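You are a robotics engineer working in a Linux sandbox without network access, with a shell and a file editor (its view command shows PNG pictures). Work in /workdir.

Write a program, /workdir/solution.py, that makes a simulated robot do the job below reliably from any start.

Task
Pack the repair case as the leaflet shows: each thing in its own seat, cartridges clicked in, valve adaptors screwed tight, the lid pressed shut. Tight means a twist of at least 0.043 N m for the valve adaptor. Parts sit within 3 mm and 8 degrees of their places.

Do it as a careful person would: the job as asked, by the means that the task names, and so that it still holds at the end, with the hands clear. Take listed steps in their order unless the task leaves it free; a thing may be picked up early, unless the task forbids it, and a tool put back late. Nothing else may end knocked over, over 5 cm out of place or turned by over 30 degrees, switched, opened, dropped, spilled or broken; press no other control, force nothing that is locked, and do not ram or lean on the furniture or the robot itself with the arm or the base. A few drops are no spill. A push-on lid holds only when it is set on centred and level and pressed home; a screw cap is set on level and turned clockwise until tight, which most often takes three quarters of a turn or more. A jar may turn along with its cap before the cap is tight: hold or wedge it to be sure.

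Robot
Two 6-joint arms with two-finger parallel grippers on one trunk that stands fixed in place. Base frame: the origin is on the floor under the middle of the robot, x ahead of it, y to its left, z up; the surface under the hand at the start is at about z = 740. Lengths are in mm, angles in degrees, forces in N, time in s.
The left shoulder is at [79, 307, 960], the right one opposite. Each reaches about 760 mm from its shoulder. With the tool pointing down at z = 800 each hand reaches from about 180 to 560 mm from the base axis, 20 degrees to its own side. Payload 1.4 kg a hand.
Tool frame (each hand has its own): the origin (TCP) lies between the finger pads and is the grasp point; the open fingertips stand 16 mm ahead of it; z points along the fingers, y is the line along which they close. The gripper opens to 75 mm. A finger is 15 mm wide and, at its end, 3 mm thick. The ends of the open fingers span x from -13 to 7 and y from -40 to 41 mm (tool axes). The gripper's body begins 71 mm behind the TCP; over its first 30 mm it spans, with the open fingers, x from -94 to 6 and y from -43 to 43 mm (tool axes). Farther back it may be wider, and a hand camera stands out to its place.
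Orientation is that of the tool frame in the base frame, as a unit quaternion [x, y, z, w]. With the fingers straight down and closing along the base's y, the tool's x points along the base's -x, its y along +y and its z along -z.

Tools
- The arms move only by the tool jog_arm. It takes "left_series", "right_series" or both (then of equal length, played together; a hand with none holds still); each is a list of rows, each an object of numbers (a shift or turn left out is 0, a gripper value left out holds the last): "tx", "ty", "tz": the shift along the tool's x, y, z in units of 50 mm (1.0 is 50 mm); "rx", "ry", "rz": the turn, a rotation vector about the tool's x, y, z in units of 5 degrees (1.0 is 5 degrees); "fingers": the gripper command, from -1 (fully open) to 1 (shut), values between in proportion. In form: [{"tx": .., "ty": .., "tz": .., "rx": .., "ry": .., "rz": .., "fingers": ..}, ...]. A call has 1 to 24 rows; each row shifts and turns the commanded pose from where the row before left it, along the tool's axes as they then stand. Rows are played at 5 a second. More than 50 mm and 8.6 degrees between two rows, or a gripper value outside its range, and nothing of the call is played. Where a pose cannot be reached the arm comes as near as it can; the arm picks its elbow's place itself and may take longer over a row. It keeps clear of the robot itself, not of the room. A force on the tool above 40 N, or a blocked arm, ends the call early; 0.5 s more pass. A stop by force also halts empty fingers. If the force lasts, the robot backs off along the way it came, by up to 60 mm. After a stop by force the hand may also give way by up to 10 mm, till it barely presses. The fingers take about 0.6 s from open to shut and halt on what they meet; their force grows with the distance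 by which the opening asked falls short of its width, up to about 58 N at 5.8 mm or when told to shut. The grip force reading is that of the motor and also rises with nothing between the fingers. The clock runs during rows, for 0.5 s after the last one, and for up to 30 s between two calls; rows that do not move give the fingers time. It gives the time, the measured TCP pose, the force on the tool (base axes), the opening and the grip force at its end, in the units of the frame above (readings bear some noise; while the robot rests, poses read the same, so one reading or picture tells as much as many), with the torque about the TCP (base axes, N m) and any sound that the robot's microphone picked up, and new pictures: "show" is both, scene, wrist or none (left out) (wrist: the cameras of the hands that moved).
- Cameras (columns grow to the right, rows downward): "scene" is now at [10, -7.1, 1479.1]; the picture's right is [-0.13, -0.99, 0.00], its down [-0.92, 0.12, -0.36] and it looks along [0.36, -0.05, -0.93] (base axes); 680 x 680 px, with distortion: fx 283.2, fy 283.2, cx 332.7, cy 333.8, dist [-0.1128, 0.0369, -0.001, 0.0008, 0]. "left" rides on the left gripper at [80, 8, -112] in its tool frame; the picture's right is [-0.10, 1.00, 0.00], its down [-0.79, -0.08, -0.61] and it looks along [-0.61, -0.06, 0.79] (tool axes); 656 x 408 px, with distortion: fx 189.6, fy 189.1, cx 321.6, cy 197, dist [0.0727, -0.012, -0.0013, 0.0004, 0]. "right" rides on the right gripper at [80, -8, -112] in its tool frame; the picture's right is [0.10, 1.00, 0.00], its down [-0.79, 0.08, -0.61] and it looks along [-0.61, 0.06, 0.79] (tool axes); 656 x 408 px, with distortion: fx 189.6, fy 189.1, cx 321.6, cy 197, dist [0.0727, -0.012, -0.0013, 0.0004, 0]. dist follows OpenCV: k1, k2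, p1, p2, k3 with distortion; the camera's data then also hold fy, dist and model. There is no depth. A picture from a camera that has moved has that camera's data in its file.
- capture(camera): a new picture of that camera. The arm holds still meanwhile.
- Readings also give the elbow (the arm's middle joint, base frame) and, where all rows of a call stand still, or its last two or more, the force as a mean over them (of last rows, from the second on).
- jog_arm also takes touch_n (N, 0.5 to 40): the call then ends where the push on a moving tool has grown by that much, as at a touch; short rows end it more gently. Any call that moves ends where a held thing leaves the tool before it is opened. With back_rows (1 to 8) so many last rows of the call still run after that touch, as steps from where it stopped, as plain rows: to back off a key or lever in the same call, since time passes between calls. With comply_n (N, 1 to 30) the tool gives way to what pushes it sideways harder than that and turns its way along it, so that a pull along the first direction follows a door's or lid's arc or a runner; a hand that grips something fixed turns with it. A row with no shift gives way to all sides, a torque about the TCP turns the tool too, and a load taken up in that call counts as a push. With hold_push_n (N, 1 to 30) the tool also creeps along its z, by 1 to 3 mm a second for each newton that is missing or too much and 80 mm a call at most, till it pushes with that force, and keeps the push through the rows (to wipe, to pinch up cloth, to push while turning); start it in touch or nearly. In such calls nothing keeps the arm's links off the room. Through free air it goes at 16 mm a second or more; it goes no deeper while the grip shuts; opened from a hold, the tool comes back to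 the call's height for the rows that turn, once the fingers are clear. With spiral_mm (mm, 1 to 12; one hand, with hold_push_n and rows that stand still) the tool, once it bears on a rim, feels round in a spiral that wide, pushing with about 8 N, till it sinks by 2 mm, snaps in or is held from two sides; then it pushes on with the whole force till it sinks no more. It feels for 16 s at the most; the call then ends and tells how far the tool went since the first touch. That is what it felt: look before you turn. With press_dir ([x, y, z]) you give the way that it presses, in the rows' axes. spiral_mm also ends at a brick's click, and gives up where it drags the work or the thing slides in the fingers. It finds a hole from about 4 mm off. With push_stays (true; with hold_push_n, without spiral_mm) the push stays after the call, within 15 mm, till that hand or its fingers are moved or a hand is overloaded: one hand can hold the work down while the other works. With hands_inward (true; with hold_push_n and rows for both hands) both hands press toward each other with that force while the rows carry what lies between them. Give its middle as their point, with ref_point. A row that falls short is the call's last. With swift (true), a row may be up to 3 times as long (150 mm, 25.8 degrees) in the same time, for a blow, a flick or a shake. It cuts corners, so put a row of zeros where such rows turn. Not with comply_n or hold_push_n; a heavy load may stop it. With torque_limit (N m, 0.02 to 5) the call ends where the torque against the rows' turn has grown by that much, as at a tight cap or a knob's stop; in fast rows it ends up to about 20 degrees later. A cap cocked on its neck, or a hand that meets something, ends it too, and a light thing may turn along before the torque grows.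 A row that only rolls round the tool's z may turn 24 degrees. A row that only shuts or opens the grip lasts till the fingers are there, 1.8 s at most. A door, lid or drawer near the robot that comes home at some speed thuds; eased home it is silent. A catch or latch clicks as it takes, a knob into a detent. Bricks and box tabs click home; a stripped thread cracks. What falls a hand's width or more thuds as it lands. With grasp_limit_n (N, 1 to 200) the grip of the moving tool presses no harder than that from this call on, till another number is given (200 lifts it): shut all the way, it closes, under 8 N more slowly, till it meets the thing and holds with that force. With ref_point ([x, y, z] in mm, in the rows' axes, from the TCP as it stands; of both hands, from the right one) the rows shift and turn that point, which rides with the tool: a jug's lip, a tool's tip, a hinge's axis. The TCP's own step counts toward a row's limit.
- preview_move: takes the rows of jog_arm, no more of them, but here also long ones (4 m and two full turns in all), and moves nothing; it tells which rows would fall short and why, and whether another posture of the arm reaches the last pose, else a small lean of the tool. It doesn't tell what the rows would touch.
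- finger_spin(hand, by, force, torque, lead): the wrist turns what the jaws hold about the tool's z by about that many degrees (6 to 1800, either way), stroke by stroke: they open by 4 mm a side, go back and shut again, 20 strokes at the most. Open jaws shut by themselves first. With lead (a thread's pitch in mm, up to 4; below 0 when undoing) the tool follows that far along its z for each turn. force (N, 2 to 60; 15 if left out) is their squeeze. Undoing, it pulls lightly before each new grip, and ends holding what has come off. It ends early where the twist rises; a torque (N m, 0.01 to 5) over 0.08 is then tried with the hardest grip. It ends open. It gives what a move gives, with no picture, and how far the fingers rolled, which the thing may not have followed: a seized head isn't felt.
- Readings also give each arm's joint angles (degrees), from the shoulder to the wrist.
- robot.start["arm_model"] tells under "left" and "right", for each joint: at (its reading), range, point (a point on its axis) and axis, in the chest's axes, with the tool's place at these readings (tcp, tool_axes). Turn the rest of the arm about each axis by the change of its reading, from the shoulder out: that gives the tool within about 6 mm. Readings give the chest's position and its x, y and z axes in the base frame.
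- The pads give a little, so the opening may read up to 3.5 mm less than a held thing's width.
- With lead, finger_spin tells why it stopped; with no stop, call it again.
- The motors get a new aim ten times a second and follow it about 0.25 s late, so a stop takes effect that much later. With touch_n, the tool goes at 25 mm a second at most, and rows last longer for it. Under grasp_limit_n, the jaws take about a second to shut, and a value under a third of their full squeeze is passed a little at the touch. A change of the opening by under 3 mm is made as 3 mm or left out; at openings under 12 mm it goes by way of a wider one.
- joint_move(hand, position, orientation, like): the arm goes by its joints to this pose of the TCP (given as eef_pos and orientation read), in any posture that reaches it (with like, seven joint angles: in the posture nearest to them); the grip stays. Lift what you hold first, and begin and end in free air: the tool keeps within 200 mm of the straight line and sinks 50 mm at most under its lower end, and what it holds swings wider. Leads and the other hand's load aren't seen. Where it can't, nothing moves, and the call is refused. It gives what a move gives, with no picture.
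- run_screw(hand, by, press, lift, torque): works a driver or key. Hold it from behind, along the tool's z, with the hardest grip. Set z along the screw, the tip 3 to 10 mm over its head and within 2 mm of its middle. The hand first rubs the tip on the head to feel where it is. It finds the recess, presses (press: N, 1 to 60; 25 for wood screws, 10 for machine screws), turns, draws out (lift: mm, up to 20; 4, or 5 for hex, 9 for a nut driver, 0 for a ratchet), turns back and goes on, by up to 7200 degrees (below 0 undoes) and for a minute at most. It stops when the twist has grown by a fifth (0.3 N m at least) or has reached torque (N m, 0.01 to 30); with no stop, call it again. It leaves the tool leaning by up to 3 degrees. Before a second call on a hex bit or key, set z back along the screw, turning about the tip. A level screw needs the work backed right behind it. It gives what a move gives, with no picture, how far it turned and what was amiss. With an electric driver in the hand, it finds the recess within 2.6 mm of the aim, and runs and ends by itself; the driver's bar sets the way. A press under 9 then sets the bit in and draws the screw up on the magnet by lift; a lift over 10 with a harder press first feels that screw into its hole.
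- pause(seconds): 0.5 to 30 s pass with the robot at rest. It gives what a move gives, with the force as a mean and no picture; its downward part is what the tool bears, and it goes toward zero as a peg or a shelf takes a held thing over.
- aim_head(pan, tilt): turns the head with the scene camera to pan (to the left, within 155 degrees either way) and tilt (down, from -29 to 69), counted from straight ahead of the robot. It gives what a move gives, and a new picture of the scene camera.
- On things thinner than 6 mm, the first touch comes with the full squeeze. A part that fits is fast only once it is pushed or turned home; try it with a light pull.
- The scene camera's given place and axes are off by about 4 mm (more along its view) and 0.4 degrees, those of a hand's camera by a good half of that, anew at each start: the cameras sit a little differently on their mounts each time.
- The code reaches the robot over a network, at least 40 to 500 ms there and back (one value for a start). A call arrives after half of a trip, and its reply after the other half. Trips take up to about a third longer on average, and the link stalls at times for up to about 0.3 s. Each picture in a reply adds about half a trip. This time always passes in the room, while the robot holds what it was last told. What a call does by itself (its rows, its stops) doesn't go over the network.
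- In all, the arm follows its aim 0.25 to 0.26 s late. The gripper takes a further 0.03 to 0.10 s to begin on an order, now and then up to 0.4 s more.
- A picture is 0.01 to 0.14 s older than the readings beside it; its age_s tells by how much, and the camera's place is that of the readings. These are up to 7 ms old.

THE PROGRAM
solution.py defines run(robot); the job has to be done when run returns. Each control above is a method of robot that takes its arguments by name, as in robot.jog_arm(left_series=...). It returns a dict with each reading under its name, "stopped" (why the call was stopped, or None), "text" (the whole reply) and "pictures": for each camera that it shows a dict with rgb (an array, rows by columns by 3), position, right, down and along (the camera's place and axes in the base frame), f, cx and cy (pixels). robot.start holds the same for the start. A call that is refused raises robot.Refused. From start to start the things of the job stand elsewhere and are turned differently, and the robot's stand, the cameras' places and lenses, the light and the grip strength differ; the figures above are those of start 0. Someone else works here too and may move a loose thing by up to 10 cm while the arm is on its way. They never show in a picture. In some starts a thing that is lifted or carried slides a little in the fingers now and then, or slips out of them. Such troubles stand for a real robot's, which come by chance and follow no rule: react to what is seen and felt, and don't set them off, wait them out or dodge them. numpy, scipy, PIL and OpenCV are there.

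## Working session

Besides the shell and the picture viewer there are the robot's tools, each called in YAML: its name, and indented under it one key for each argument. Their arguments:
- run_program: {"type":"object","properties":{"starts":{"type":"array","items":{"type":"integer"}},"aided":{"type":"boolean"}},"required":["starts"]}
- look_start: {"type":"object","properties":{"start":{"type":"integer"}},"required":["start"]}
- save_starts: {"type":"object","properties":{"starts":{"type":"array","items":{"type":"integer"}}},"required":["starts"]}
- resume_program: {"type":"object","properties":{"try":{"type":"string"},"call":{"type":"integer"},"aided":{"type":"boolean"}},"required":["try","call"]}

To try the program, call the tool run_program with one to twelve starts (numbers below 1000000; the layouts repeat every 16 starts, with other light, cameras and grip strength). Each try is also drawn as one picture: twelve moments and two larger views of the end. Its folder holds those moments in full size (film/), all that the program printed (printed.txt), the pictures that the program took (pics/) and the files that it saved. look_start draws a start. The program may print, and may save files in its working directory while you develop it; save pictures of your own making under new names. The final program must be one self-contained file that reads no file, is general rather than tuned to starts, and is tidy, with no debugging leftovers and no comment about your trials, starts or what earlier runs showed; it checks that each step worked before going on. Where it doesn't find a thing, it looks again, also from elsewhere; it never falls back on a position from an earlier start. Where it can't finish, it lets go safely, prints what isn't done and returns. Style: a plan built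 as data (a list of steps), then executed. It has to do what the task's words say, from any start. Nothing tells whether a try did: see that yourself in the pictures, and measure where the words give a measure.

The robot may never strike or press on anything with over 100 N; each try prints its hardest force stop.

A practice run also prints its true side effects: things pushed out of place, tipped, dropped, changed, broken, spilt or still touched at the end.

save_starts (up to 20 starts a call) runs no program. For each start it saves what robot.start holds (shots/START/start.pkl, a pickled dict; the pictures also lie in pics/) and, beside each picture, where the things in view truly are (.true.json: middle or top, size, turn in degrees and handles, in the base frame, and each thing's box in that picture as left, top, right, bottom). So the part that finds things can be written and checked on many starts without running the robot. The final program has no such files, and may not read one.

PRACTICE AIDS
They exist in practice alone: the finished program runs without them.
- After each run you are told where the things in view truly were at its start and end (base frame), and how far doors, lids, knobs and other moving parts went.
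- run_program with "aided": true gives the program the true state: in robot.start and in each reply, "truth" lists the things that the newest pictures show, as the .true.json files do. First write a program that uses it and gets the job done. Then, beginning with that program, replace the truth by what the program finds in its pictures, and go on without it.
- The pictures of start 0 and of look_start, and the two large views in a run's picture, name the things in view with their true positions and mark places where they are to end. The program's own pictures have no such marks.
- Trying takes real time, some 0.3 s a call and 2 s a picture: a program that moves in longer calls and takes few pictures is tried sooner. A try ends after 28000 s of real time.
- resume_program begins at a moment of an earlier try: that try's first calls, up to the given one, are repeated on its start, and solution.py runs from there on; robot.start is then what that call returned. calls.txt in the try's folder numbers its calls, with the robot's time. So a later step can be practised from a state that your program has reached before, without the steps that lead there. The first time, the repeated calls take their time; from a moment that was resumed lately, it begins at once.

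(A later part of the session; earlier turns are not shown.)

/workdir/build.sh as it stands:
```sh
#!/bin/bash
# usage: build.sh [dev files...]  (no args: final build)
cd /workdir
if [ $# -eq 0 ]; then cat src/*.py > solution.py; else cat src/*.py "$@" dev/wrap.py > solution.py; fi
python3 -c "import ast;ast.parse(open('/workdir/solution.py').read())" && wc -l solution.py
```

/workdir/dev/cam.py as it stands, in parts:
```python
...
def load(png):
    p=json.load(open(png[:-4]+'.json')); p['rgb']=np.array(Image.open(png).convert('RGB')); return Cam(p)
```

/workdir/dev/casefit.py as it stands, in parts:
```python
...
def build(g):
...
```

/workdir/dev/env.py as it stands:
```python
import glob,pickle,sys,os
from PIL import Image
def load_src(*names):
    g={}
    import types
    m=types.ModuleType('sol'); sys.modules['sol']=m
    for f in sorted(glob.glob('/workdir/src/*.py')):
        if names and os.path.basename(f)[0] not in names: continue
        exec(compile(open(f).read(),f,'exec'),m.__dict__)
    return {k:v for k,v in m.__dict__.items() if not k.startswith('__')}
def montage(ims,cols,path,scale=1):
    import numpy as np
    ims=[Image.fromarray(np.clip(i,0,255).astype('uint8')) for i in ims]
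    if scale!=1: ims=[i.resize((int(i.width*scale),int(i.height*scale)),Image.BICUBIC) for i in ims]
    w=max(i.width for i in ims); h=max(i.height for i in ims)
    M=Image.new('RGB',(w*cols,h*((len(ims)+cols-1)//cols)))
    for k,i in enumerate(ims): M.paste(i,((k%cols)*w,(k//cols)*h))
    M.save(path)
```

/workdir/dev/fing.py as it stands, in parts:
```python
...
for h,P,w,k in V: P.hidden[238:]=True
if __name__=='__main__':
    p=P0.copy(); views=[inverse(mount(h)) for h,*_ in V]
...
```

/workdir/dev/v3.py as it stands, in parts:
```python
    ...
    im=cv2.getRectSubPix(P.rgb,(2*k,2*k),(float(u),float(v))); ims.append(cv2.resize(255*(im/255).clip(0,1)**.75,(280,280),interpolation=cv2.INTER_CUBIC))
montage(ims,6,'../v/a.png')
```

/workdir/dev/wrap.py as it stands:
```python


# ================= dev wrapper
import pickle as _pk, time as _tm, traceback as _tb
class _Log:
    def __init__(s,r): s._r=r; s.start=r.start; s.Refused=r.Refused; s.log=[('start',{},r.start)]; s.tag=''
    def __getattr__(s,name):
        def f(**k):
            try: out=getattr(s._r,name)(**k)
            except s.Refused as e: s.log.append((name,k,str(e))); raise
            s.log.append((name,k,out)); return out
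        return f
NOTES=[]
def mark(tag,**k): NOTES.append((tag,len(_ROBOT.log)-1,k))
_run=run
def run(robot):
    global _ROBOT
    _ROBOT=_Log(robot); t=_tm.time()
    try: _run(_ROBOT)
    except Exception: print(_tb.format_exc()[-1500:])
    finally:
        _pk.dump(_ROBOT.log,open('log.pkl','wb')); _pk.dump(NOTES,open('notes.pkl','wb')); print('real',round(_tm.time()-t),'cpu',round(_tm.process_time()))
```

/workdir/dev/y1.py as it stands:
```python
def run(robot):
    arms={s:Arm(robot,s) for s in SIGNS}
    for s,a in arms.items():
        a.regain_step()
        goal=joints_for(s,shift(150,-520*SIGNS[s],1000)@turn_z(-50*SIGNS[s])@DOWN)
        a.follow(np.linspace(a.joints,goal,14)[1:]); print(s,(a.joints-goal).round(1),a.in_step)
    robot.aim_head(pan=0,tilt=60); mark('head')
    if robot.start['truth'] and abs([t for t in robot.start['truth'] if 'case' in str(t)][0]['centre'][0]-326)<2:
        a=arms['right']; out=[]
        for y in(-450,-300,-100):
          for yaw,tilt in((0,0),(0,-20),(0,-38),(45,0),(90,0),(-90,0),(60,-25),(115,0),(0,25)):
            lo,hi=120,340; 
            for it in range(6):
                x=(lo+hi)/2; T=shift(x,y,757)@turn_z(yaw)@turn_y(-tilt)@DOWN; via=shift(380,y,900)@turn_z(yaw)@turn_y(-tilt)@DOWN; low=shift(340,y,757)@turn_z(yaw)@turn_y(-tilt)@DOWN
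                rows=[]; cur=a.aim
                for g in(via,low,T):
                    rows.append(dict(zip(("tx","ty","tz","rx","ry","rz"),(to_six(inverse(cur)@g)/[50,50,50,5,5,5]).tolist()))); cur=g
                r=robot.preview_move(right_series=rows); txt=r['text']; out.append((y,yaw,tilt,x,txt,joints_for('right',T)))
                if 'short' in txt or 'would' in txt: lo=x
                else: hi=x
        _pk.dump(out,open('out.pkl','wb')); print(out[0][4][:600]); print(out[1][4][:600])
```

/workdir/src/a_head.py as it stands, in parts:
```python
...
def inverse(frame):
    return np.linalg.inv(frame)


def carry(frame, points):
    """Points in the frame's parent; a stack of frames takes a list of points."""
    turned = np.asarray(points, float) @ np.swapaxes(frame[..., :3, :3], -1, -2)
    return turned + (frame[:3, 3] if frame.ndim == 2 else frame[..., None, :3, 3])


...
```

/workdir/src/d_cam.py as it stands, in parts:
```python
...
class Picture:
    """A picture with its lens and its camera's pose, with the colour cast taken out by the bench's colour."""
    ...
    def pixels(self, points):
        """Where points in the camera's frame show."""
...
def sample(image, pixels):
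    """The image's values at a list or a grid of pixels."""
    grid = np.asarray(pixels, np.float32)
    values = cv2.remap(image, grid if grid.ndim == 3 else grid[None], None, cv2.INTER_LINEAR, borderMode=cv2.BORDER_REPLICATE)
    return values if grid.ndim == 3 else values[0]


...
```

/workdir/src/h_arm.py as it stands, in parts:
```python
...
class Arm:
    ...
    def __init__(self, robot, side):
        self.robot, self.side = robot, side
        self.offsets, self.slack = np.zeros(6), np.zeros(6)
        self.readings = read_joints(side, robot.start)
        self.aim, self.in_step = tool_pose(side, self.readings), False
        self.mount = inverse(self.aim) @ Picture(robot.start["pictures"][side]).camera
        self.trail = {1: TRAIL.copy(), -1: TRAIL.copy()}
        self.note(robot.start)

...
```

run_program:
  starts: [0,1,2,3,4,5,6,7]
  aided: true

```text
start 0: the program ran to its end; ended at 11 s after 5 calls; force stops 0; side effects: none; picture: runs/010_start0/film.png
truly, at the start (base frame, mm): repair case middle [453.0, -204.0, 751.0], turned -90.0 degrees; tyre lever middle [526.0, 114.0, 746.0], turned 87.0 degrees; tyre lever middle [338.0, 217.0, 746.0], turned 47.0 degrees; tyre lever middle [638.0, 188.0, 746.0], turned -160.0 degrees; rim tape middle [595.0, 21.0, 748.0], turned -33.0 degrees; patch tin middle [436.0, 14.0, 749.0], turned -72.0 degrees; round spoke key middle [589.0, 93.0, 746.0], turned 84.0 degrees; brake pad middle [421.0, 160.0, 747.0], turned -96.0 degrees; brake pad middle [354.0, 31.0, 747.0], turned 178.0 degrees; glue pot middle [307.0, -202.0, 755.0], turned -69.0 degrees; marking chalk middle [517.0, 265.0, 755.0], turned -29.0 degrees; inflator head middle [311.0, -53.0, 755.0], turned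 30.0 degrees; lamp cell middle [610.0, -92.0, 755.0], turned -157.0 degrees; lamp cell middle [301.0, -1.0, 755.0], turned -160.0 degrees; gas cartridge middle [371.0, -470.0, 751.0], turned 134.0 degrees; gas cartridge middle [411.0, -623.0, 751.0], turned -11.0 degrees
truly, at the end (base frame, mm): repair case middle [453.0, -204.0, 751.0], turned -90.0 degrees; tyre lever middle [526.0, 114.0, 746.0], turned 87.0 degrees; tyre lever middle [338.0, 217.0, 746.0], turned 47.0 degrees; tyre lever middle [638.0, 188.0, 746.0], turned -160.0 degrees; rim tape middle [595.0, 21.0, 748.0], turned -33.0 degrees; patch tin middle [436.0, 14.0, 749.0], turned -72.0 degrees; round spoke key middle [589.0, 93.0, 746.0], turned 84.0 degrees; brake pad middle [421.0, 160.0, 747.0], turned -96.0 degrees; brake pad middle [354.0, 31.0, 747.0], turned 178.0 degrees; glue pot middle [307.0, -202.0, 755.0], turned -69.0 degrees; marking chalk middle [517.0, 265.0, 755.0], turned -29.0 degrees; inflator head middle [311.0, -53.0, 755.0], turned 30.0 degrees; lamp cell middle [610.0, -92.0, 755.0], turned -157.0 degrees; lamp cell middle [301.0, -1.0, 755.0], turned -160.0 degrees; gas cartridge middle [371.0, -470.0, 751.0], turned 134.0 degrees; gas cartridge middle [411.0, -623.0, 751.0], turned -11.0 degrees
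left [-0.1 -0.7  0.7 -0.  -0.1 -0.3] True
right [-0.  -0.4  0.  -0.   0.8 -0. ] True
real 7 cpu 1

start 1: the program ran to its end; ended at 10 s after 5 calls; force stops 0; side effects: none; picture: runs/010_start1/film.png
truly, at the start (base frame, mm): repair case middle [485.0, -157.0, 751.0], turned 97.0 degrees; tyre lever middle [516.0, 113.0, 746.0], turned 6.0 degrees; tyre lever middle [448.0, 282.0, 746.0], turned -87.0 degrees; tyre lever middle [776.0, 146.0, 746.0], turned 39.0 degrees; rim tape middle [391.0, 139.0, 748.0], turned 40.0 degrees; patch tin middle [375.0, 245.0, 749.0], turned 156.0 degrees; round spoke key middle [684.0, 113.0, 746.0], turned 84.0 degrees; brake pad middle [663.0, -40.0, 747.0], turned -83.0 degrees; brake pad middle [451.0, 57.0, 747.0], turned -163.0 degrees; glue pot middle [320.0, 168.0, 755.0], turned 129.0 degrees; marking chalk middle [323.0, 342.0, 755.0], turned -164.0 degrees; inflator head middle [349.0, -108.0, 755.0], turned -49.0 degrees; lamp cell middle [388.0, 79.0, 755.0], turned -69.0 degrees; lamp cell middle [568.0, 195.0, 755.0], turned 170.0 degrees; gas cartridge middle [391.0, -406.0, 751.0], turned -74.0 degrees; gas cartridge middle [375.0, -574.0, 751.0], turned 145.0 degrees
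truly, at the end (base frame, mm): repair case middle [485.0, -157.0, 751.0], turned 97.0 degrees; tyre lever middle [516.0, 113.0, 746.0], turned 6.0 degrees; tyre lever middle [448.0, 282.0, 746.0], turned -87.0 degrees; tyre lever middle [776.0, 146.0, 746.0], turned 39.0 degrees; rim tape middle [391.0, 139.0, 748.0], turned 40.0 degrees; patch tin middle [375.0, 245.0, 749.0], turned 156.0 degrees; round spoke key middle [684.0, 113.0, 746.0], turned 84.0 degrees; brake pad middle [663.0, -40.0, 747.0], turned -83.0 degrees; brake pad middle [451.0, 57.0, 747.0], turned -163.0 degrees; glue pot middle [320.0, 168.0, 755.0], turned 129.0 degrees; marking chalk middle [323.0, 342.0, 755.0], turned -164.0 degrees; inflator head middle [349.0, -108.0, 755.0], turned -49.0 degrees; lamp cell middle [388.0, 79.0, 755.0], turned -69.0 degrees; lamp cell middle [568.0, 195.0, 755.0], turned 170.0 degrees; gas cartridge middle [391.0, -406.0, 751.0], turned -74.0 degrees; gas cartridge middle [375.0, -574.0, 751.0], turned 145.0 degrees
left [ 0.1 -0.7  0.3  0.1  0.1  0. ] True
right [-0.5 -0.6  0.5 -0.   0.1 -0.3] True
real 7 cpu 0

start 2: the program ran to its end; ended at 13 s after 5 calls; force stops 0; side effects: none; picture: runs/010_start2/film.png
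truly, at the start (base frame, mm): repair case middle [435.0, -79.0, 751.0], turned -85.0 degrees; tyre lever middle [437.0, 450.0, 746.0], turned -23.0 degrees; tyre lever middle [784.0, 196.0, 746.0], turned -132.0 degrees; tyre lever middle [617.0, 122.0, 746.0], turned -41.0 degrees; rim tape middle [453.0, 158.0, 748.0], turned 125.0 degrees; patch tin middle [527.0, 216.0, 749.0], turned 26.0 degrees; round spoke key middle [595.0, 395.0, 746.0], turned -148.0 degrees; brake pad middle [372.0, 344.0, 747.0], turned 89.0 degrees; brake pad middle [368.0, 254.0, 747.0], turned 7.0 degrees; glue pot middle [709.0, 264.0, 755.0], turned -32.0 degrees; marking chalk middle [321.0, 250.0, 755.0], turned -70.0 degrees; inflator head middle [542.0, 109.0, 755.0], turned -119.0 degrees; lamp cell middle [432.0, 389.0, 755.0], turned -122.0 degrees; gas cartridge middle [635.0, -174.0, 751.0], turned -32.0 degrees; gas cartridge middle [397.0, -380.0, 751.0], turned 32.0 degrees; valve adaptor middle [385.0, -305.0, 747.0], turned -136.0 degrees
truly, at the end (base frame, mm): repair case middle [435.0, -79.0, 751.0], turned -85.0 degrees; tyre lever middle [437.0, 450.0, 746.0], turned -23.0 degrees; tyre lever middle [784.0, 196.0, 746.0], turned -132.0 degrees; tyre lever middle [617.0, 122.0, 746.0], turned -41.0 degrees; rim tape middle [453.0, 158.0, 748.0], turned 125.0 degrees; patch tin middle [527.0, 216.0, 749.0], turned 26.0 degrees; round spoke key middle [595.0, 395.0, 746.0], turned -148.0 degrees; brake pad middle [372.0, 344.0, 747.0], turned 89.0 degrees; brake pad middle [368.0, 254.0, 747.0], turned 7.0 degrees; glue pot middle [709.0, 264.0, 755.0], turned -32.0 degrees; marking chalk middle [321.0, 250.0, 755.0], turned -70.0 degrees; inflator head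 middle [542.0, 109.0, 755.0], turned -119.0 degrees; lamp cell middle [432.0, 389.0, 755.0], turned -122.0 degrees; lamp cell middle [808.0, 316.0, 755.0], turned 173.0 degrees; gas cartridge middle [635.0, -174.0, 751.0], turned -32.0 degrees; gas cartridge middle [397.0, -380.0, 751.0], turned 32.0 degrees
left [ 0.1 -0.6 -0.3  0.4 -0.  -0. ] True
right [-0.  -0.6 -0.5  0.5  0.9 -0.1] True
real 8 cpu 1

start 3: the program ran to its end; ended at 11 s after 5 calls; force stops 0; side effects: none; picture: runs/010_start3/film.png
truly, at the start (base frame, mm): repair case middle [434.0, -34.0, 751.0], turned 82.0 degrees; tyre lever middle [241.0, 217.0, 746.0], turned -5.0 degrees; tyre lever middle [636.0, 213.0, 746.0], turned 126.0 degrees; tyre lever middle [581.0, 370.0, 746.0], turned -103.0 degrees; rim tape middle [363.0, 204.0, 748.0], turned -76.0 degrees; patch tin middle [207.0, 135.0, 749.0], turned 160.0 degrees; round spoke key middle [504.0, 259.0, 746.0], turned 92.0 degrees; brake pad middle [243.0, 65.0, 747.0], turned 120.0 degrees; brake pad middle [418.0, 284.0, 747.0], turned 162.0 degrees; glue pot middle [369.0, 277.0, 755.0], turned 38.0 degrees; marking chalk middle [235.0, -152.0, 755.0], turned -101.0 degrees; inflator head middle [509.0, 183.0, 755.0], turned -95.0 degrees; lamp cell middle [261.0, 291.0, 755.0], turned -142.0 degrees; lamp cell middle [443.0, 203.0, 755.0], turned -159.0 degrees; gas cartridge middle [240.0, -44.0, 751.0], turned 96.0 degrees; gas cartridge middle [297.0, -250.0, 751.0], turned -6.0 degrees
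truly, at the end (base frame, mm): repair case middle [434.0, -34.0, 751.0], turned 82.0 degrees; tyre lever middle [241.0, 217.0, 746.0], turned -5.0 degrees; tyre lever middle [636.0, 213.0, 746.0], turned 126.0 degrees; tyre lever middle [581.0, 370.0, 746.0], turned -103.0 degrees; rim tape middle [363.0, 204.0, 748.0], turned -76.0 degrees; patch tin middle [207.0, 135.0, 749.0], turned 160.0 degrees; round spoke key middle [504.0, 259.0, 746.0], turned 92.0 degrees; brake pad middle [243.0, 65.0, 747.0], turned 120.0 degrees; brake pad middle [418.0, 284.0, 747.0], turned 162.0 degrees; glue pot middle [369.0, 277.0, 755.0], turned 38.0 degrees; marking chalk middle [235.0, -152.0, 755.0], turned -101.0 degrees; inflator head middle [509.0, 183.0, 755.0], turned -95.0 degrees; lamp cell middle [261.0, 291.0, 755.0], turned -142.0 degrees; lamp cell middle [443.0, 203.0, 755.0], turned -159.0 degrees; gas cartridge middle [240.0, -44.0, 751.0], turned 96.0 degrees; gas cartridge middle [297.0, -250.0, 751.0], turned -6.0 degrees
left [-0.2 -0.8  0.5 -0.1  0.3 -0.2] True
right [-0.4 -0.2 -0.4 -0.2  0.6 -0. ] True
real 7 cpu 1

start 4: the program ran to its end; ended at 11 s after 5 calls; force stops 0; side effects: none; picture: runs/010_start4/film.png
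truly, at the start (base frame, mm): repair case middle [612.0, -37.0, 751.0], turned 96.0 degrees; tyre lever middle [421.0, 313.0, 746.0], turned 77.0 degrees; tyre lever middle [582.0, 312.0, 746.0], turned -77.0 degrees; tyre lever middle [538.0, 456.0, 746.0], turned -164.0 degrees; rim tape middle [657.0, 384.0, 748.0], turned -151.0 degrees; patch tin middle [441.0, 134.0, 749.0], turned 90.0 degrees; round spoke key middle [472.0, -5.0, 746.0], turned -22.0 degrees; brake pad middle [591.0, 151.0, 747.0], turned 106.0 degrees; brake pad middle [515.0, 186.0, 747.0], turned -70.0 degrees; glue pot middle [788.0, 327.0, 755.0], turned -103.0 degrees; marking chalk middle [508.0, 240.0, 755.0], turned -90.0 degrees; inflator head middle [432.0, 66.0, 755.0], turned -20.0 degrees; lamp cell middle [414.0, 203.0, 755.0], turned 145.0 degrees; lamp cell middle [512.0, 368.0, 755.0], turned -161.0 degrees; gas cartridge middle [407.0, -222.0, 751.0], turned 160.0 degrees; gas cartridge middle [405.0, -314.0, 751.0], turned -121.0 degrees
truly, at the end (base frame, mm): repair case middle [612.0, -37.0, 751.0], turned 96.0 degrees; tyre lever middle [421.0, 313.0, 746.0], turned 77.0 degrees; tyre lever middle [582.0, 312.0, 746.0], turned -77.0 degrees; tyre lever middle [538.0, 456.0, 746.0], turned -164.0 degrees; rim tape middle [657.0, 384.0, 748.0], turned -151.0 degrees; patch tin middle [441.0, 134.0, 749.0], turned 90.0 degrees; round spoke key middle [472.0, -5.0, 746.0], turned -22.0 degrees; brake pad middle [591.0, 151.0, 747.0], turned 106.0 degrees; brake pad middle [515.0, 186.0, 747.0], turned -70.0 degrees; glue pot middle [788.0, 327.0, 755.0], turned -103.0 degrees; marking chalk middle [508.0, 240.0, 755.0], turned -90.0 degrees; inflator head middle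 [432.0, 66.0, 755.0], turned -20.0 degrees; lamp cell middle [414.0, 203.0, 755.0], turned 145.0 degrees; lamp cell middle [512.0, 368.0, 755.0], turned -161.0 degrees; gas cartridge middle [407.0, -222.0, 751.0], turned 160.0 degrees; gas cartridge middle [405.0, -314.0, 751.0], turned -121.0 degrees
left [ 0.3 -0.5  0.1 -0.   0.2  0.1] True
right [-0.1 -0.3 -0.4  0.3  0.6  0.2] True
real 7 cpu 1

start 5: the program ran to its end; ended at 11 s after 5 calls; force stops 0; side effects: none; picture: runs/010_start5/film.png
truly, at the start (base frame, mm): repair case middle [490.0, -100.0, 751.0], turned -90.0 degrees; tyre lever middle [375.0, 189.0, 746.0], turned -134.0 degrees; tyre lever middle [590.0, 406.0, 746.0], turned -98.0 degrees; tyre lever middle [648.0, 231.0, 746.0], turned -42.0 degrees; rim tape middle [543.0, 223.0, 748.0], turned 16.0 degrees; patch tin middle [377.0, 312.0, 749.0], turned -61.0 degrees; round spoke key middle [583.0, 120.0, 746.0], turned -132.0 degrees; brake pad middle [737.0, 235.0, 747.0], turned -1.0 degrees; brake pad middle [478.0, 379.0, 747.0], turned 45.0 degrees; glue pot middle [356.0, -95.0, 755.0], turned -115.0 degrees; marking chalk middle [327.0, 96.0, 755.0], turned -172.0 degrees; inflator head middle [513.0, 111.0, 755.0], turned 108.0 degrees; lamp cell middle [422.0, 257.0, 755.0], turned 159.0 degrees; gas cartridge middle [507.0, -290.0, 751.0], turned 178.0 degrees; gas cartridge middle [390.0, -538.0, 751.0], turned 72.0 degrees; valve adaptor middle [353.0, -199.0, 747.0], turned -31.0 degrees
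truly, at the end (base frame, mm): repair case middle [490.0, -100.0, 751.0], turned -90.0 degrees; tyre lever middle [375.0, 189.0, 746.0], turned -134.0 degrees; tyre lever middle [590.0, 406.0, 746.0], turned -98.0 degrees; tyre lever middle [648.0, 231.0, 746.0], turned -42.0 degrees; rim tape middle [543.0, 223.0, 748.0], turned 16.0 degrees; patch tin middle [377.0, 312.0, 749.0], turned -61.0 degrees; round spoke key middle [583.0, 120.0, 746.0], turned -132.0 degrees; brake pad middle [737.0, 235.0, 747.0], turned -1.0 degrees; brake pad middle [478.0, 379.0, 747.0], turned 45.0 degrees; glue pot middle [356.0, -95.0, 755.0], turned -115.0 degrees; marking chalk middle [327.0, 96.0, 755.0], turned -172.0 degrees; inflator head middle [513.0, 111.0, 755.0], turned 108.0 degrees; lamp cell middle [537.0, 301.0, 755.0], turned -58.0 degrees; lamp cell middle [422.0, 257.0, 755.0], turned 159.0 degrees; gas cartridge middle [507.0, -290.0, 751.0], turned 178.0 degrees; gas cartridge middle [390.0, -538.0, 751.0], turned 72.0 degrees
left [-0.3 -1.   0.4 -0.1  0.  -0.1] True
right [ 0.2 -0.9  0.4 -0.3 -0.1  0.1] True
real 8 cpu 1

start 6: the program ran to its end; ended at 12 s after 5 calls; force stops 0; side effects: none; picture: runs/010_start6/film.png
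truly, at the start (base frame, mm): repair case middle [431.0, 4.0, 751.0], turned -1.0 degrees; tyre lever middle [484.0, 332.0, 746.0], turned 29.0 degrees; tyre lever middle [254.0, 373.0, 746.0], turned 83.0 degrees; tyre lever middle [607.0, 386.0, 746.0], turned -10.0 degrees; rim tape middle [388.0, 382.0, 748.0], turned -62.0 degrees; patch tin middle [444.0, 206.0, 749.0], turned 56.0 degrees; round spoke key middle [306.0, 168.0, 746.0], turned 158.0 degrees; brake pad middle [587.0, 273.0, 747.0], turned 35.0 degrees; brake pad middle [318.0, 499.0, 747.0], turned -172.0 degrees; glue pot middle [500.0, 163.0, 755.0], turned 3.0 degrees; marking chalk middle [408.0, 260.0, 755.0], turned 90.0 degrees; inflator head middle [497.0, 498.0, 755.0], turned 126.0 degrees; lamp cell middle [630.0, 445.0, 755.0], turned -111.0 degrees; lamp cell middle [629.0, 74.0, 755.0], turned -161.0 degrees; gas cartridge middle [425.0, -126.0, 751.0], turned -172.0 degrees; gas cartridge middle [339.0, -330.0, 751.0], turned 15.0 degrees
truly, at the end (base frame, mm): repair case middle [431.0, 4.0, 751.0], turned -1.0 degrees; tyre lever middle [484.0, 332.0, 746.0], turned 29.0 degrees; tyre lever middle [254.0, 373.0, 746.0], turned 83.0 degrees; tyre lever middle [607.0, 386.0, 746.0], turned -10.0 degrees; rim tape middle [388.0, 382.0, 748.0], turned -62.0 degrees; patch tin middle [444.0, 206.0, 749.0], turned 56.0 degrees; round spoke key middle [306.0, 168.0, 746.0], turned 158.0 degrees; brake pad middle [587.0, 273.0, 747.0], turned 35.0 degrees; brake pad middle [318.0, 499.0, 747.0], turned -172.0 degrees; glue pot middle [500.0, 163.0, 755.0], turned 3.0 degrees; marking chalk middle [408.0, 260.0, 755.0], turned 90.0 degrees; inflator head middle [497.0, 498.0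, 755.0], turned 126.0 degrees; lamp cell middle [630.0, 445.0, 755.0], turned -111.0 degrees; lamp cell middle [629.0, 74.0, 755.0], turned -161.0 degrees; gas cartridge middle [425.0, -126.0, 751.0], turned -172.0 degrees; gas cartridge middle [339.0, -330.0, 751.0], turned 15.0 degrees
left [ 0.2 -0.9  0.8 -0.4  0.1 -0.1] True
right [ 0.1 -0.7  0.4 -0.2  0.2 -0.1] True
real 7 cpu 1

start 7: the program ran to its end; ended at 44 s after 168 calls; force stops 0; side effects: none; picture: runs/010_start7/film.png
truly, at the start (base frame, mm): repair case middle [326.0, 82.0, 751.0], turned -88.0 degrees; tyre lever middle [466.0, 353.0, 746.0], turned -114.0 degrees; tyre lever middle [358.0, 374.0, 746.0], turned 118.0 degrees; tyre lever middle [414.0, 530.0, 746.0], turned 15.0 degrees; rim tape middle [279.0, 383.0, 748.0], turned 68.0 degrees; patch tin middle [466.0, 154.0, 749.0], turned 57.0 degrees; round spoke key middle [475.0, 224.0, 746.0], turned -74.0 degrees; brake pad middle [233.0, 508.0, 747.0], turned 162.0 degrees; brake pad middle [217.0, 297.0, 747.0], turned -130.0 degrees; glue pot middle [177.0, 391.0, 755.0], turned 96.0 degrees; marking chalk middle [175.0, 9.0, 755.0], turned 38.0 degrees; inflator head middle [415.0, 268.0, 755.0], turned 127.0 degrees; lamp cell middle [545.0, 362.0, 755.0], turned -4.0 degrees; lamp cell middle [178.0, 480.0, 755.0], turned -47.0 degrees; gas cartridge middle [209.0, -265.0, 751.0], turned -69.0 degrees; gas cartridge middle [190.0, -481.0, 751.0], turned -176.0 degrees
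truly, at the end (base frame, mm): repair case middle [326.0, 82.0, 751.0], turned -88.0 degrees; tyre lever middle [466.0, 353.0, 746.0], turned -114.0 degrees; tyre lever middle [358.0, 374.0, 746.0], turned 118.0 degrees; tyre lever middle [414.0, 530.0, 746.0], turned 15.0 degrees; rim tape middle [279.0, 383.0, 748.0], turned 68.0 degrees; patch tin middle [466.0, 154.0, 749.0], turned 57.0 degrees; round spoke key middle [475.0, 224.0, 746.0], turned -74.0 degrees; brake pad middle [233.0, 508.0, 747.0], turned 162.0 degrees; brake pad middle [217.0, 297.0, 747.0], turned -130.0 degrees; glue pot middle [177.0, 391.0, 755.0], turned 96.0 degrees; marking chalk middle [175.0, 9.0, 755.0], turned 38.0 degrees; inflator head middle [415.0, 268.0, 755.0], turned 127.0 degrees; lamp cell middle [545.0, 362.0, 755.0], turned -4.0 degrees; lamp cell middle [178.0, 480.0, 755.0], turned -47.0 degrees; gas cartridge middle [209.0, -265.0, 751.0], turned -69.0 degrees; gas cartridge middle [190.0, -481.0, 751.0], turned -176.0 degrees
left [-0.1 -0.5  0.4  0.   0.1 -0.2] True
right [-0.5 -0.8  0.2  0.3  0.1 -0.3] True
every row is in reach
every row is in reach
real 36 cpu 1
```

run_program:
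  starts: [8,9,10,11,12,13,14,15]
  aided: true

```text
start 8: the program ran to its end; ended at 11 s after 5 calls; force stops 0; side effects: none; picture: runs/011_start8/film.png
truly, at the start (base frame, mm): repair case middle [436.0, -111.0, 751.0], turned -106.0 degrees; tyre lever middle [492.0, 316.0, 746.0], turned -138.0 degrees; tyre lever middle [335.0, 320.0, 746.0], turned 11.0 degrees; tyre lever middle [640.0, 168.0, 746.0], turned 164.0 degrees; rim tape middle [430.0, 156.0, 748.0], turned 60.0 degrees; patch tin middle [353.0, 125.0, 749.0], turned -40.0 degrees; round spoke key middle [252.0, -97.0, 746.0], turned -152.0 degrees; brake pad middle [533.0, 175.0, 747.0], turned 102.0 degrees; brake pad middle [273.0, 65.0, 747.0], turned -100.0 degrees; glue pot middle [347.0, 219.0, 755.0], turned -1.0 degrees; marking chalk middle [425.0, 259.0, 755.0], turned -156.0 degrees; inflator head middle [272.0, 126.0, 755.0], turned -160.0 degrees; lamp cell middle [326.0, 254.0, 755.0], turned -9.0 degrees; lamp cell middle [483.0, 172.0, 755.0], turned -120.0 degrees; gas cartridge middle [366.0, -354.0, 751.0], turned -104.0 degrees; gas cartridge middle [260.0, -501.0, 751.0], turned 141.0 degrees
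truly, at the end (base frame, mm): repair case middle [436.0, -111.0, 751.0], turned -106.0 degrees; tyre lever middle [492.0, 316.0, 746.0], turned -138.0 degrees; tyre lever middle [335.0, 320.0, 746.0], turned 11.0 degrees; tyre lever middle [640.0, 168.0, 746.0], turned 164.0 degrees; rim tape middle [430.0, 156.0, 748.0], turned 60.0 degrees; patch tin middle [353.0, 125.0, 749.0], turned -40.0 degrees; round spoke key middle [252.0, -97.0, 746.0], turned -152.0 degrees; brake pad middle [533.0, 175.0, 747.0], turned 102.0 degrees; brake pad middle [273.0, 65.0, 747.0], turned -100.0 degrees; glue pot middle [347.0, 219.0, 755.0], turned -1.0 degrees; marking chalk middle [425.0, 259.0, 755.0], turned -156.0 degrees; inflator head middle [272.0, 126.0, 755.0], turned -160.0 degrees; lamp cell middle [326.0, 254.0, 755.0], turned -9.0 degrees; lamp cell middle [483.0, 172.0, 755.0], turned -120.0 degrees; gas cartridge middle [366.0, -354.0, 751.0], turned -104.0 degrees; gas cartridge middle [260.0, -501.0, 751.0], turned 141.0 degrees
left [ 0.5 -0.5 -0.   0.1  0.3  0.2] True
right [ 0.2 -0.6  0.6 -0.3  0.6  0.3] True
real 9 cpu 1

start 9: the program ran to its end; ended at 11 s after 5 calls; force stops 0; side effects: none; picture: runs/011_start9/film.png
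truly, at the start (base frame, mm): repair case middle [462.0, -219.0, 751.0], turned -89.0 degrees; tyre lever middle [551.0, 191.0, 746.0], turned 68.0 degrees; tyre lever middle [418.0, 320.0, 746.0], turned 19.0 degrees; tyre lever middle [697.0, 137.0, 746.0], turned 59.0 degrees; rim tape middle [523.0, 6.0, 748.0], turned -37.0 degrees; patch tin middle [322.0, 1.0, 749.0], turned -166.0 degrees; round spoke key middle [308.0, -211.0, 746.0], turned -148.0 degrees; brake pad middle [627.0, 82.0, 747.0], turned -173.0 degrees; brake pad middle [452.0, -1.0, 747.0], turned -11.0 degrees; glue pot middle [293.0, 102.0, 755.0], turned 119.0 degrees; marking chalk middle [558.0, -48.0, 755.0], turned -163.0 degrees; inflator head middle [404.0, 109.0, 755.0], turned -115.0 degrees; lamp cell middle [354.0, 271.0, 755.0], turned -52.0 degrees; lamp cell middle [382.0, 52.0, 755.0], turned 169.0 degrees; gas cartridge middle [283.0, -543.0, 751.0], turned 85.0 degrees; gas cartridge middle [380.0, -511.0, 751.0], turned -85.0 degrees
truly, at the end (base frame, mm): repair case middle [462.0, -219.0, 751.0], turned -89.0 degrees; tyre lever middle [551.0, 191.0, 746.0], turned 68.0 degrees; tyre lever middle [418.0, 320.0, 746.0], turned 19.0 degrees; tyre lever middle [697.0, 137.0, 746.0], turned 59.0 degrees; rim tape middle [523.0, 6.0, 748.0], turned -37.0 degrees; patch tin middle [322.0, 1.0, 749.0], turned -166.0 degrees; round spoke key middle [308.0, -211.0, 746.0], turned -148.0 degrees; brake pad middle [627.0, 82.0, 747.0], turned -173.0 degrees; brake pad middle [452.0, -1.0, 747.0], turned -11.0 degrees; glue pot middle [293.0, 102.0, 755.0], turned 119.0 degrees; marking chalk middle [558.0, -48.0, 755.0], turned -163.0 degrees; inflator head middle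 [404.0, 109.0, 755.0], turned -115.0 degrees; lamp cell middle [354.0, 271.0, 755.0], turned -52.0 degrees; lamp cell middle [382.0, 52.0, 755.0], turned 169.0 degrees; gas cartridge middle [283.0, -543.0, 751.0], turned 85.0 degrees; gas cartridge middle [380.0, -511.0, 751.0], turned -85.0 degrees
left [ 0.  -0.9  0.6 -0.3  0.1  0.3] True
right [ 0.1 -0.5  0.  -0.   0.5 -0.2] True
real 8 cpu 1

start 10: the program ran to its end; ended at 10 s after 5 calls; force stops 0; side effects: none; picture: runs/011_start10/film.png
truly, at the start (base frame, mm): repair case middle [353.0, -64.0, 751.0], turned -90.0 degrees; tyre lever middle [428.0, 326.0, 746.0], turned -84.0 degrees; tyre lever middle [266.0, 280.0, 746.0], turned -51.0 degrees; tyre lever middle [529.0, 334.0, 746.0], turned -168.0 degrees; rim tape middle [204.0, 382.0, 748.0], turned -95.0 degrees; patch tin middle [365.0, 357.0, 749.0], turned -117.0 degrees; round spoke key middle [494.0, 72.0, 746.0], turned 40.0 degrees; brake pad middle [185.0, 284.0, 747.0], turned 173.0 degrees; brake pad middle [333.0, 176.0, 747.0], turned 174.0 degrees; glue pot middle [503.0, 230.0, 755.0], turned 12.0 degrees; marking chalk middle [345.0, 415.0, 755.0], turned -171.0 degrees; inflator head middle [321.0, 121.0, 755.0], turned -131.0 degrees; lamp cell middle [453.0, 132.0, 755.0], turned 108.0 degrees; lamp cell middle [656.0, 297.0, 755.0], turned -153.0 degrees; gas cartridge middle [253.0, -398.0, 751.0], turned -20.0 degrees; gas cartridge middle [212.0, -541.0, 751.0], turned 42.0 degrees
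truly, at the end (base frame, mm): repair case middle [353.0, -64.0, 751.0], turned -90.0 degrees; tyre lever middle [428.0, 326.0, 746.0], turned -84.0 degrees; tyre lever middle [266.0, 280.0, 746.0], turned -51.0 degrees; tyre lever middle [529.0, 334.0, 746.0], turned -168.0 degrees; rim tape middle [204.0, 382.0, 748.0], turned -95.0 degrees; patch tin middle [365.0, 357.0, 749.0], turned -117.0 degrees; round spoke key middle [494.0, 72.0, 746.0], turned 40.0 degrees; brake pad middle [185.0, 284.0, 747.0], turned 173.0 degrees; brake pad middle [333.0, 176.0, 747.0], turned 174.0 degrees; glue pot middle [503.0, 230.0, 755.0], turned 12.0 degrees; marking chalk middle [345.0, 415.0, 755.0], turned -171.0 degrees; inflator head middle [321.0, 121.0, 755.0], turned -131.0 degrees; lamp cell middle [453.0, 132.0, 755.0], turned 108.0 degrees; lamp cell middle [656.0, 297.0, 755.0], turned -153.0 degrees; gas cartridge middle [253.0, -398.0, 751.0], turned -20.0 degrees; gas cartridge middle [212.0, -541.0, 751.0], turned 42.0 degrees
left [ 0.3 -0.5 -0.  -0.   0.   0.2] True
right [-0.1 -0.3  0.1  0.1 -0.  -0.4] True
real 7 cpu 1

start 11: the program ran to its end; ended at 11 s after 5 calls; force stops 0; side effects: none; picture: runs/011_start11/film.png
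truly, at the start (base frame, mm): repair case middle [380.0, -153.0, 751.0], turned -93.0 degrees; tyre lever middle [278.0, 275.0, 746.0], turned -30.0 degrees; tyre lever middle [423.0, 114.0, 746.0], turned 3.0 degrees; tyre lever middle [533.0, -87.0, 746.0], turned 101.0 degrees; rim tape middle [564.0, 312.0, 748.0], turned 156.0 degrees; patch tin middle [447.0, 58.0, 749.0], turned -118.0 degrees; round spoke key middle [235.0, -42.0, 746.0], turned -104.0 degrees; brake pad middle [435.0, 255.0, 747.0], turned -144.0 degrees; brake pad middle [327.0, 92.0, 747.0], turned -123.0 degrees; glue pot middle [267.0, 48.0, 755.0], turned 3.0 degrees; marking chalk middle [587.0, 128.0, 755.0], turned 21.0 degrees; inflator head middle [429.0, 312.0, 755.0], turned -150.0 degrees; lamp cell middle [226.0, 92.0, 755.0], turned 27.0 degrees; lamp cell middle [556.0, 234.0, 755.0], turned -77.0 degrees; gas cartridge middle [230.0, -213.0, 751.0], turned -120.0 degrees; gas cartridge middle [342.0, -452.0, 751.0], turned 83.0 degrees
truly, at the end (base frame, mm): repair case middle [380.0, -153.0, 751.0], turned -93.0 degrees; tyre lever middle [278.0, 275.0, 746.0], turned -30.0 degrees; tyre lever middle [423.0, 114.0, 746.0], turned 3.0 degrees; tyre lever middle [533.0, -87.0, 746.0], turned 101.0 degrees; rim tape middle [564.0, 312.0, 748.0], turned 156.0 degrees; patch tin middle [447.0, 58.0, 749.0], turned -118.0 degrees; round spoke key middle [235.0, -42.0, 746.0], turned -104.0 degrees; brake pad middle [435.0, 255.0, 747.0], turned -144.0 degrees; brake pad middle [327.0, 92.0, 747.0], turned -123.0 degrees; glue pot middle [267.0, 48.0, 755.0], turned 3.0 degrees; marking chalk middle [587.0, 128.0, 755.0], turned 21.0 degrees; inflator head middle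 [429.0, 312.0, 755.0], turned -150.0 degrees; lamp cell middle [226.0, 92.0, 755.0], turned 27.0 degrees; lamp cell middle [556.0, 234.0, 755.0], turned -77.0 degrees; gas cartridge middle [230.0, -213.0, 751.0], turned -120.0 degrees; gas cartridge middle [342.0, -452.0, 751.0], turned 83.0 degrees
left [ 0.2 -0.6  0.2 -0.1  0.1  0.1] True
right [-0.1 -0.6 -0.  -0.1  0.6 -0.1] True
real 8 cpu 1

start 12: the program ran to its end; ended at 11 s after 5 calls; force stops 0; side effects: none; picture: runs/011_start12/film.png
truly, at the start (base frame, mm): repair case middle [440.0, -100.0, 751.0], turned -90.0 degrees; tyre lever middle [406.0, 425.0, 746.0], turned -137.0 degrees; tyre lever middle [346.0, 282.0, 746.0], turned 5.0 degrees; tyre lever middle [497.0, 273.0, 746.0], turned -93.0 degrees; rim tape middle [599.0, 407.0, 748.0], turned -153.0 degrees; patch tin middle [614.0, -119.0, 749.0], turned -101.0 degrees; round spoke key middle [568.0, 121.0, 746.0], turned 176.0 degrees; brake pad middle [475.0, 88.0, 747.0], turned 109.0 degrees; brake pad middle [310.0, 107.0, 747.0], turned -140.0 degrees; glue pot middle [493.0, 172.0, 755.0], turned 20.0 degrees; marking chalk middle [618.0, -49.0, 755.0], turned 157.0 degrees; inflator head middle [383.0, 94.0, 755.0], turned -173.0 degrees; lamp cell middle [550.0, 314.0, 755.0], turned 107.0 degrees; lamp cell middle [560.0, 234.0, 755.0], turned 86.0 degrees; gas cartridge middle [319.0, -352.0, 751.0], turned -59.0 degrees; gas cartridge middle [355.0, -531.0, 751.0], turned -50.0 degrees
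truly, at the end (base frame, mm): repair case middle [440.0, -100.0, 751.0], turned -90.0 degrees; tyre lever middle [406.0, 425.0, 746.0], turned -137.0 degrees; tyre lever middle [346.0, 282.0, 746.0], turned 5.0 degrees; tyre lever middle [497.0, 273.0, 746.0], turned -93.0 degrees; rim tape middle [599.0, 407.0, 748.0], turned -153.0 degrees; patch tin middle [614.0, -119.0, 749.0], turned -101.0 degrees; round spoke key middle [568.0, 121.0, 746.0], turned 176.0 degrees; brake pad middle [475.0, 88.0, 747.0], turned 109.0 degrees; brake pad middle [310.0, 107.0, 747.0], turned -140.0 degrees; glue pot middle [493.0, 172.0, 755.0], turned 20.0 degrees; marking chalk middle [618.0, -49.0, 755.0], turned 157.0 degrees; inflator head middle [383.0, 94.0, 755.0], turned -173.0 degrees; lamp cell middle [550.0, 314.0, 755.0], turned 107.0 degrees; lamp cell middle [560.0, 234.0, 755.0], turned 86.0 degrees; gas cartridge middle [319.0, -352.0, 751.0], turned -59.0 degrees; gas cartridge middle [355.0, -531.0, 751.0], turned -50.0 degrees
left [ 0.1 -0.5  1.  -0.1  0.7  0.4] True
right [-0.1 -0.6 -0.   0.2 -0.2 -0.4] True
real 8 cpu 1

start 13: the program ran to its end; ended at 11 s after 5 calls; force stops 0; side effects: none; picture: runs/011_start13/film.png
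truly, at the start (base frame, mm): repair case middle [390.0, -100.0, 751.0], turned -90.0 degrees; tyre lever middle [478.0, 356.0, 746.0], turned 0.0 degrees; tyre lever middle [322.0, 207.0, 746.0], turned 24.0 degrees; tyre lever middle [500.0, 240.0, 746.0], turned -3.0 degrees; rim tape middle [535.0, -128.0, 748.0], turned -87.0 degrees; patch tin middle [573.0, 179.0, 749.0], turned -99.0 degrees; round spoke key middle [415.0, 298.0, 746.0], turned -50.0 degrees; brake pad middle [686.0, 221.0, 747.0], turned 63.0 degrees; brake pad middle [390.0, 120.0, 747.0], turned -130.0 degrees; glue pot middle [284.0, 99.0, 755.0], turned 36.0 degrees; marking chalk middle [551.0, 17.0, 755.0], turned 32.0 degrees; inflator head middle [245.0, -47.0, 755.0], turned -78.0 degrees; lamp cell middle [307.0, 393.0, 755.0], turned 121.0 degrees; lamp cell middle [490.0, 76.0, 755.0], turned -26.0 degrees; gas cartridge middle [300.0, -413.0, 751.0], turned 70.0 degrees; gas cartridge middle [298.0, -527.0, 751.0], turned -173.0 degrees
truly, at the end (base frame, mm): repair case middle [390.0, -100.0, 751.0], turned -90.0 degrees; tyre lever middle [478.0, 356.0, 746.0], turned 0.0 degrees; tyre lever middle [322.0, 207.0, 746.0], turned 24.0 degrees; tyre lever middle [500.0, 240.0, 746.0], turned -3.0 degrees; rim tape middle [535.0, -128.0, 748.0], turned -87.0 degrees; patch tin middle [573.0, 179.0, 749.0], turned -99.0 degrees; round spoke key middle [415.0, 298.0, 746.0], turned -50.0 degrees; brake pad middle [686.0, 221.0, 747.0], turned 63.0 degrees; brake pad middle [390.0, 120.0, 747.0], turned -130.0 degrees; glue pot middle [284.0, 99.0, 755.0], turned 36.0 degrees; marking chalk middle [551.0, 17.0, 755.0], turned 32.0 degrees; inflator head middle [245.0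, -47.0, 755.0], turned -78.0 degrees; lamp cell middle [307.0, 393.0, 755.0], turned 121.0 degrees; lamp cell middle [490.0, 76.0, 755.0], turned -26.0 degrees; gas cartridge middle [300.0, -413.0, 751.0], turned 70.0 degrees; gas cartridge middle [298.0, -527.0, 751.0], turned -173.0 degrees
left [ 0.2 -0.5 -0.4 -0.2  0.   0. ] True
right [-0.1 -0.7  0.1 -0.   0.6 -0. ] True
real 7 cpu 1

start 14: the program ran to its end; ended at 11 s after 5 calls; force stops 0; side effects: none; picture: runs/011_start14/film.png
truly, at the start (base frame, mm): repair case middle [567.0, -117.0, 751.0], turned 96.0 degrees; tyre lever middle [482.0, 333.0, 746.0], turned 166.0 degrees; tyre lever middle [692.0, 219.0, 746.0], turned -90.0 degrees; tyre lever middle [636.0, 312.0, 746.0], turned -69.0 degrees; rim tape middle [377.0, -89.0, 748.0], turned 44.0 degrees; patch tin middle [351.0, 162.0, 749.0], turned -154.0 degrees; round spoke key middle [456.0, 257.0, 746.0], turned -125.0 degrees; brake pad middle [379.0, 221.0, 747.0], turned -80.0 degrees; brake pad middle [539.0, 84.0, 747.0], turned -108.0 degrees; glue pot middle [532.0, 244.0, 755.0], turned -98.0 degrees; marking chalk middle [480.0, 122.0, 755.0], turned -4.0 degrees; inflator head middle [491.0, 416.0, 755.0], turned -25.0 degrees; lamp cell middle [442.0, 49.0, 755.0], turned 68.0 degrees; lamp cell middle [358.0, 101.0, 755.0], turned 47.0 degrees; gas cartridge middle [391.0, -201.0, 751.0], turned 174.0 degrees; gas cartridge middle [396.0, -414.0, 751.0], turned 100.0 degrees
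truly, at the end (base frame, mm): repair case middle [567.0, -117.0, 751.0], turned 96.0 degrees; tyre lever middle [482.0, 333.0, 746.0], turned 166.0 degrees; tyre lever middle [692.0, 219.0, 746.0], turned -90.0 degrees; tyre lever middle [636.0, 312.0, 746.0], turned -69.0 degrees; rim tape middle [377.0, -89.0, 748.0], turned 44.0 degrees; patch tin middle [351.0, 162.0, 749.0], turned -154.0 degrees; round spoke key middle [456.0, 257.0, 746.0], turned -125.0 degrees; brake pad middle [379.0, 221.0, 747.0], turned -80.0 degrees; brake pad middle [539.0, 84.0, 747.0], turned -108.0 degrees; glue pot middle [532.0, 244.0, 755.0], turned -98.0 degrees; marking chalk middle [480.0, 122.0, 755.0], turned -4.0 degrees; inflator head middle [491.0, 416.0, 755.0], turned -25.0 degrees; lamp cell middle [442.0, 49.0, 755.0], turned 68.0 degrees; lamp cell middle [358.0, 101.0, 755.0], turned 47.0 degrees; gas cartridge middle [391.0, -201.0, 751.0], turned 174.0 degrees; gas cartridge middle [396.0, -414.0, 751.0], turned 100.0 degrees
left [ 0.4 -0.7  0.9 -0.5  0.1  0.4] True
right [ 0.4 -0.2 -0.3  0.1  0.1  0.3] True
real 8 cpu 1

start 15: the program ran to its end; ended at 13 s after 5 calls; force stops 0; side effects: none; picture: runs/011_start15/film.png
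truly, at the start (base frame, mm): repair case middle [484.0, -116.0, 751.0], turned 92.0 degrees; tyre lever middle [520.0, 213.0, 746.0], turned -90.0 degrees; tyre lever middle [476.0, 384.0, 746.0], turned 137.0 degrees; tyre lever middle [674.0, 201.0, 746.0], turned 22.0 degrees; rim tape middle [397.0, 143.0, 748.0], turned 78.0 degrees; patch tin middle [342.0, 213.0, 749.0], turned 44.0 degrees; round spoke key middle [302.0, 129.0, 746.0], turned 4.0 degrees; brake pad middle [307.0, 292.0, 747.0], turned 37.0 degrees; brake pad middle [619.0, -26.0, 747.0], turned -176.0 degrees; glue pot middle [476.0, 69.0, 755.0], turned 105.0 degrees; marking chalk middle [340.0, 19.0, 755.0], turned -128.0 degrees; inflator head middle [357.0, -258.0, 755.0], turned 58.0 degrees; lamp cell middle [536.0, 124.0, 755.0], turned 46.0 degrees; lamp cell middle [621.0, 37.0, 755.0], turned 33.0 degrees; gas cartridge middle [295.0, -419.0, 751.0], turned -25.0 degrees; gas cartridge middle [343.0, -547.0, 751.0], turned -57.0 degrees
truly, at the end (base frame, mm): repair case middle [484.0, -116.0, 751.0], turned 92.0 degrees; tyre lever middle [520.0, 213.0, 746.0], turned -90.0 degrees; tyre lever middle [476.0, 384.0, 746.0], turned 137.0 degrees; tyre lever middle [674.0, 201.0, 746.0], turned 22.0 degrees; rim tape middle [397.0, 143.0, 748.0], turned 78.0 degrees; patch tin middle [342.0, 213.0, 749.0], turned 44.0 degrees; round spoke key middle [302.0, 129.0, 746.0], turned 4.0 degrees; brake pad middle [307.0, 292.0, 747.0], turned 37.0 degrees; brake pad middle [619.0, -26.0, 747.0], turned -176.0 degrees; glue pot middle [476.0, 69.0, 755.0], turned 105.0 degrees; marking chalk middle [340.0, 19.0, 755.0], turned -128.0 degrees; inflator head middle [357.0,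 -258.0, 755.0], turned 58.0 degrees; lamp cell middle [536.0, 124.0, 755.0], turned 46.0 degrees; lamp cell middle [621.0, 37.0, 755.0], turned 33.0 degrees; gas cartridge middle [295.0, -419.0, 751.0], turned -25.0 degrees; gas cartridge middle [343.0, -547.0, 751.0], turned -57.0 degrees
left [-0.  -0.6 -0.1  0.1  0.6  0.4] True
right [ 0.1 -0.7 -0.3  0.4  0.7 -0. ] True
real 8 cpu 1
```

```bash
cd /workdir
cd dev; cat > heads.py <<'EOF'
from env import *
def heads():
    out=[]
    for s in range(16):
        L=pickle.load(open(f'/workdir/runs/{"010" if s<8 else "011"}_start{s}/log.pkl','rb')); r=[x[2] for x in L if x[0]=='aim_head'][0]; out.append((r['pictures']['scene'],r['truth']))
    return out
if __name__=='__main__':
    globals().update(load_src())
    ims=[]
    for d,T in heads():
        P=Picture(d); x,y=np.mgrid[1050:50:-4,900:-900:-4]; ims.append(sample(P.rgb,P.pixels(carry(inverse(P.camera),np.stack([x,y,0*x+740],-1)))))
    montage(ims,4,'../v/a.png')
    out=pickle.load(open('../runs/010_start7/out.pkl','rb')); seen={}
    for y,yaw,tilt,x,txt,q in out: seen.setdefault((y,yaw,tilt),[]).append((x,txt))
    for k,v in seen.items():
        bad=[(x,t) for x,t in v if 'every row' not in t]; good=[x for x,t in v if 'every row' in t]; print(k,round(min(good)) if good else None, max(bad)[1][:110].replace('\n',' ') if bad else '')
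EOF
python3 heads.py
```

```text
(-450, 0, 0) 172 right hand would fall short: row 3 (row 3: the arm would meet the robot's body; short by 4.0 mm and 0.0 degree
(-450, 0, -20) 154 right hand would fall short: row 3 (row 3: the arm would meet the robot's body; short by 7.0 mm and 0.0 degree
(-450, 0, -38) None right hand would fall short: row 1, 2 (row 1: joint 4 at its end (1 is at the shoulder); short by 115.0 mm and
(-450, 45, 0) 213 right hand would fall short: row 3 (row 3: the arm would meet the robot's body; short by 4.0 mm and 0.0 degree
(-450, 90, 0) 258 right hand would fall short: row 3 (row 3: joint 6 at its end (1 is at the shoulder); short by 6.0 mm and 0.0 
(-450, -90, 0) 123 
(-450, 60, -25) 209 right hand would fall short: row 3 (row 3: the arm would meet the robot's body; short by 4.0 mm and 0.0 degree
(-450, 115, 0) None right hand would fall short: row 1, 2, 3 (row 1: joint 6 at its end (1 is at the shoulder); short by 26.0 mm a
(-450, 0, 25) 206 right hand would fall short: row 3 (row 3: the arm would meet the robot's body; short by 3.0 mm and 0.0 degree
(-300, 0, 0) 206 right hand would fall short: row 3 (row 3: the arm would meet the robot's body; short by 4.0 mm and 0.0 degree
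(-300, 0, -20) 154 right hand would fall short: row 3 (row 3: the arm would meet the robot's body; short by 7.0 mm and 0.0 degree
(-300, 0, -38) None right hand would fall short: row 1, 2 (row 1: joint 4 at its end (1 is at the shoulder); short by 109.0 mm and
(-300, 45, 0) 213 right hand would fall short: row 3 (row 3: the arm would meet the robot's body; short by 4.0 mm and 0.0 degree
(-300, 90, 0) 227 right hand would fall short: row 3 (row 3: the arm would meet the robot's body; short by 5.0 mm and 0.0 degree
(-300, -90, 0) 227 right hand would fall short: row 3 (row 3: the arm would meet the robot's body; short by 5.0 mm and 0.0 degree
(-300, 60, -25) 209 right hand would fall short: row 3 (row 3: the arm would meet the robot's body; short by 4.0 mm and 0.0 degree
(-300, 115, 0) 258 right hand would fall short: row 3 (row 3: the arm would meet the robot's body; short by 7.0 mm and 0.0 degree
(-300, 0, 25) 309 right hand would fall short: row 3 (row 3: the arm would meet the robot's body; short by 4.0 mm and 0.0 degree
(-100, 0, 0) 168 right hand would fall short: row 3 (row 3: the arm would meet the robot's body; short by 5.0 mm and 0.0 degree
(-100, 0, -20) None right hand would fall short: row 1 (row 1: joint 4 at its end (1 is at the shoulder); short by 23.0 mm and 3.0
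(-100, 0, -38) None right hand would fall short: row 1, 2 (row 1: joint 4 at its end (1 is at the shoulder); short by 142.0 mm and
(-100, 45, 0) 213 right hand would fall short: row 3 (row 3: the arm would meet the robot's body; short by 4.0 mm and 0.0 degree
(-100, 90, 0) 227 right hand would fall short: row 3 (row 3: the arm would meet the robot's body; short by 5.0 mm and 0.0 degree
(-100, -90, 0) None right hand would fall short: row 2, 3 (row 2: joint 6 at its end (1 is at the shoulder); short by 25.0 mm and 
(-100, 60, -25) None right hand would fall short: row 1, 2 (row 1: joint 4 at its end (1 is at the shoulder); short by 70.0 mm and 
(-100, 115, 0) 258 right hand would fall short: row 3 (row 3: the arm would meet the robot's body; short by 7.0 mm and 0.0 degree
(-100, 0, 25) 306 right hand would fall short: row 3 (row 3: the arm would meet the robot's body; short by 7.0 mm and 0.0 degree
```

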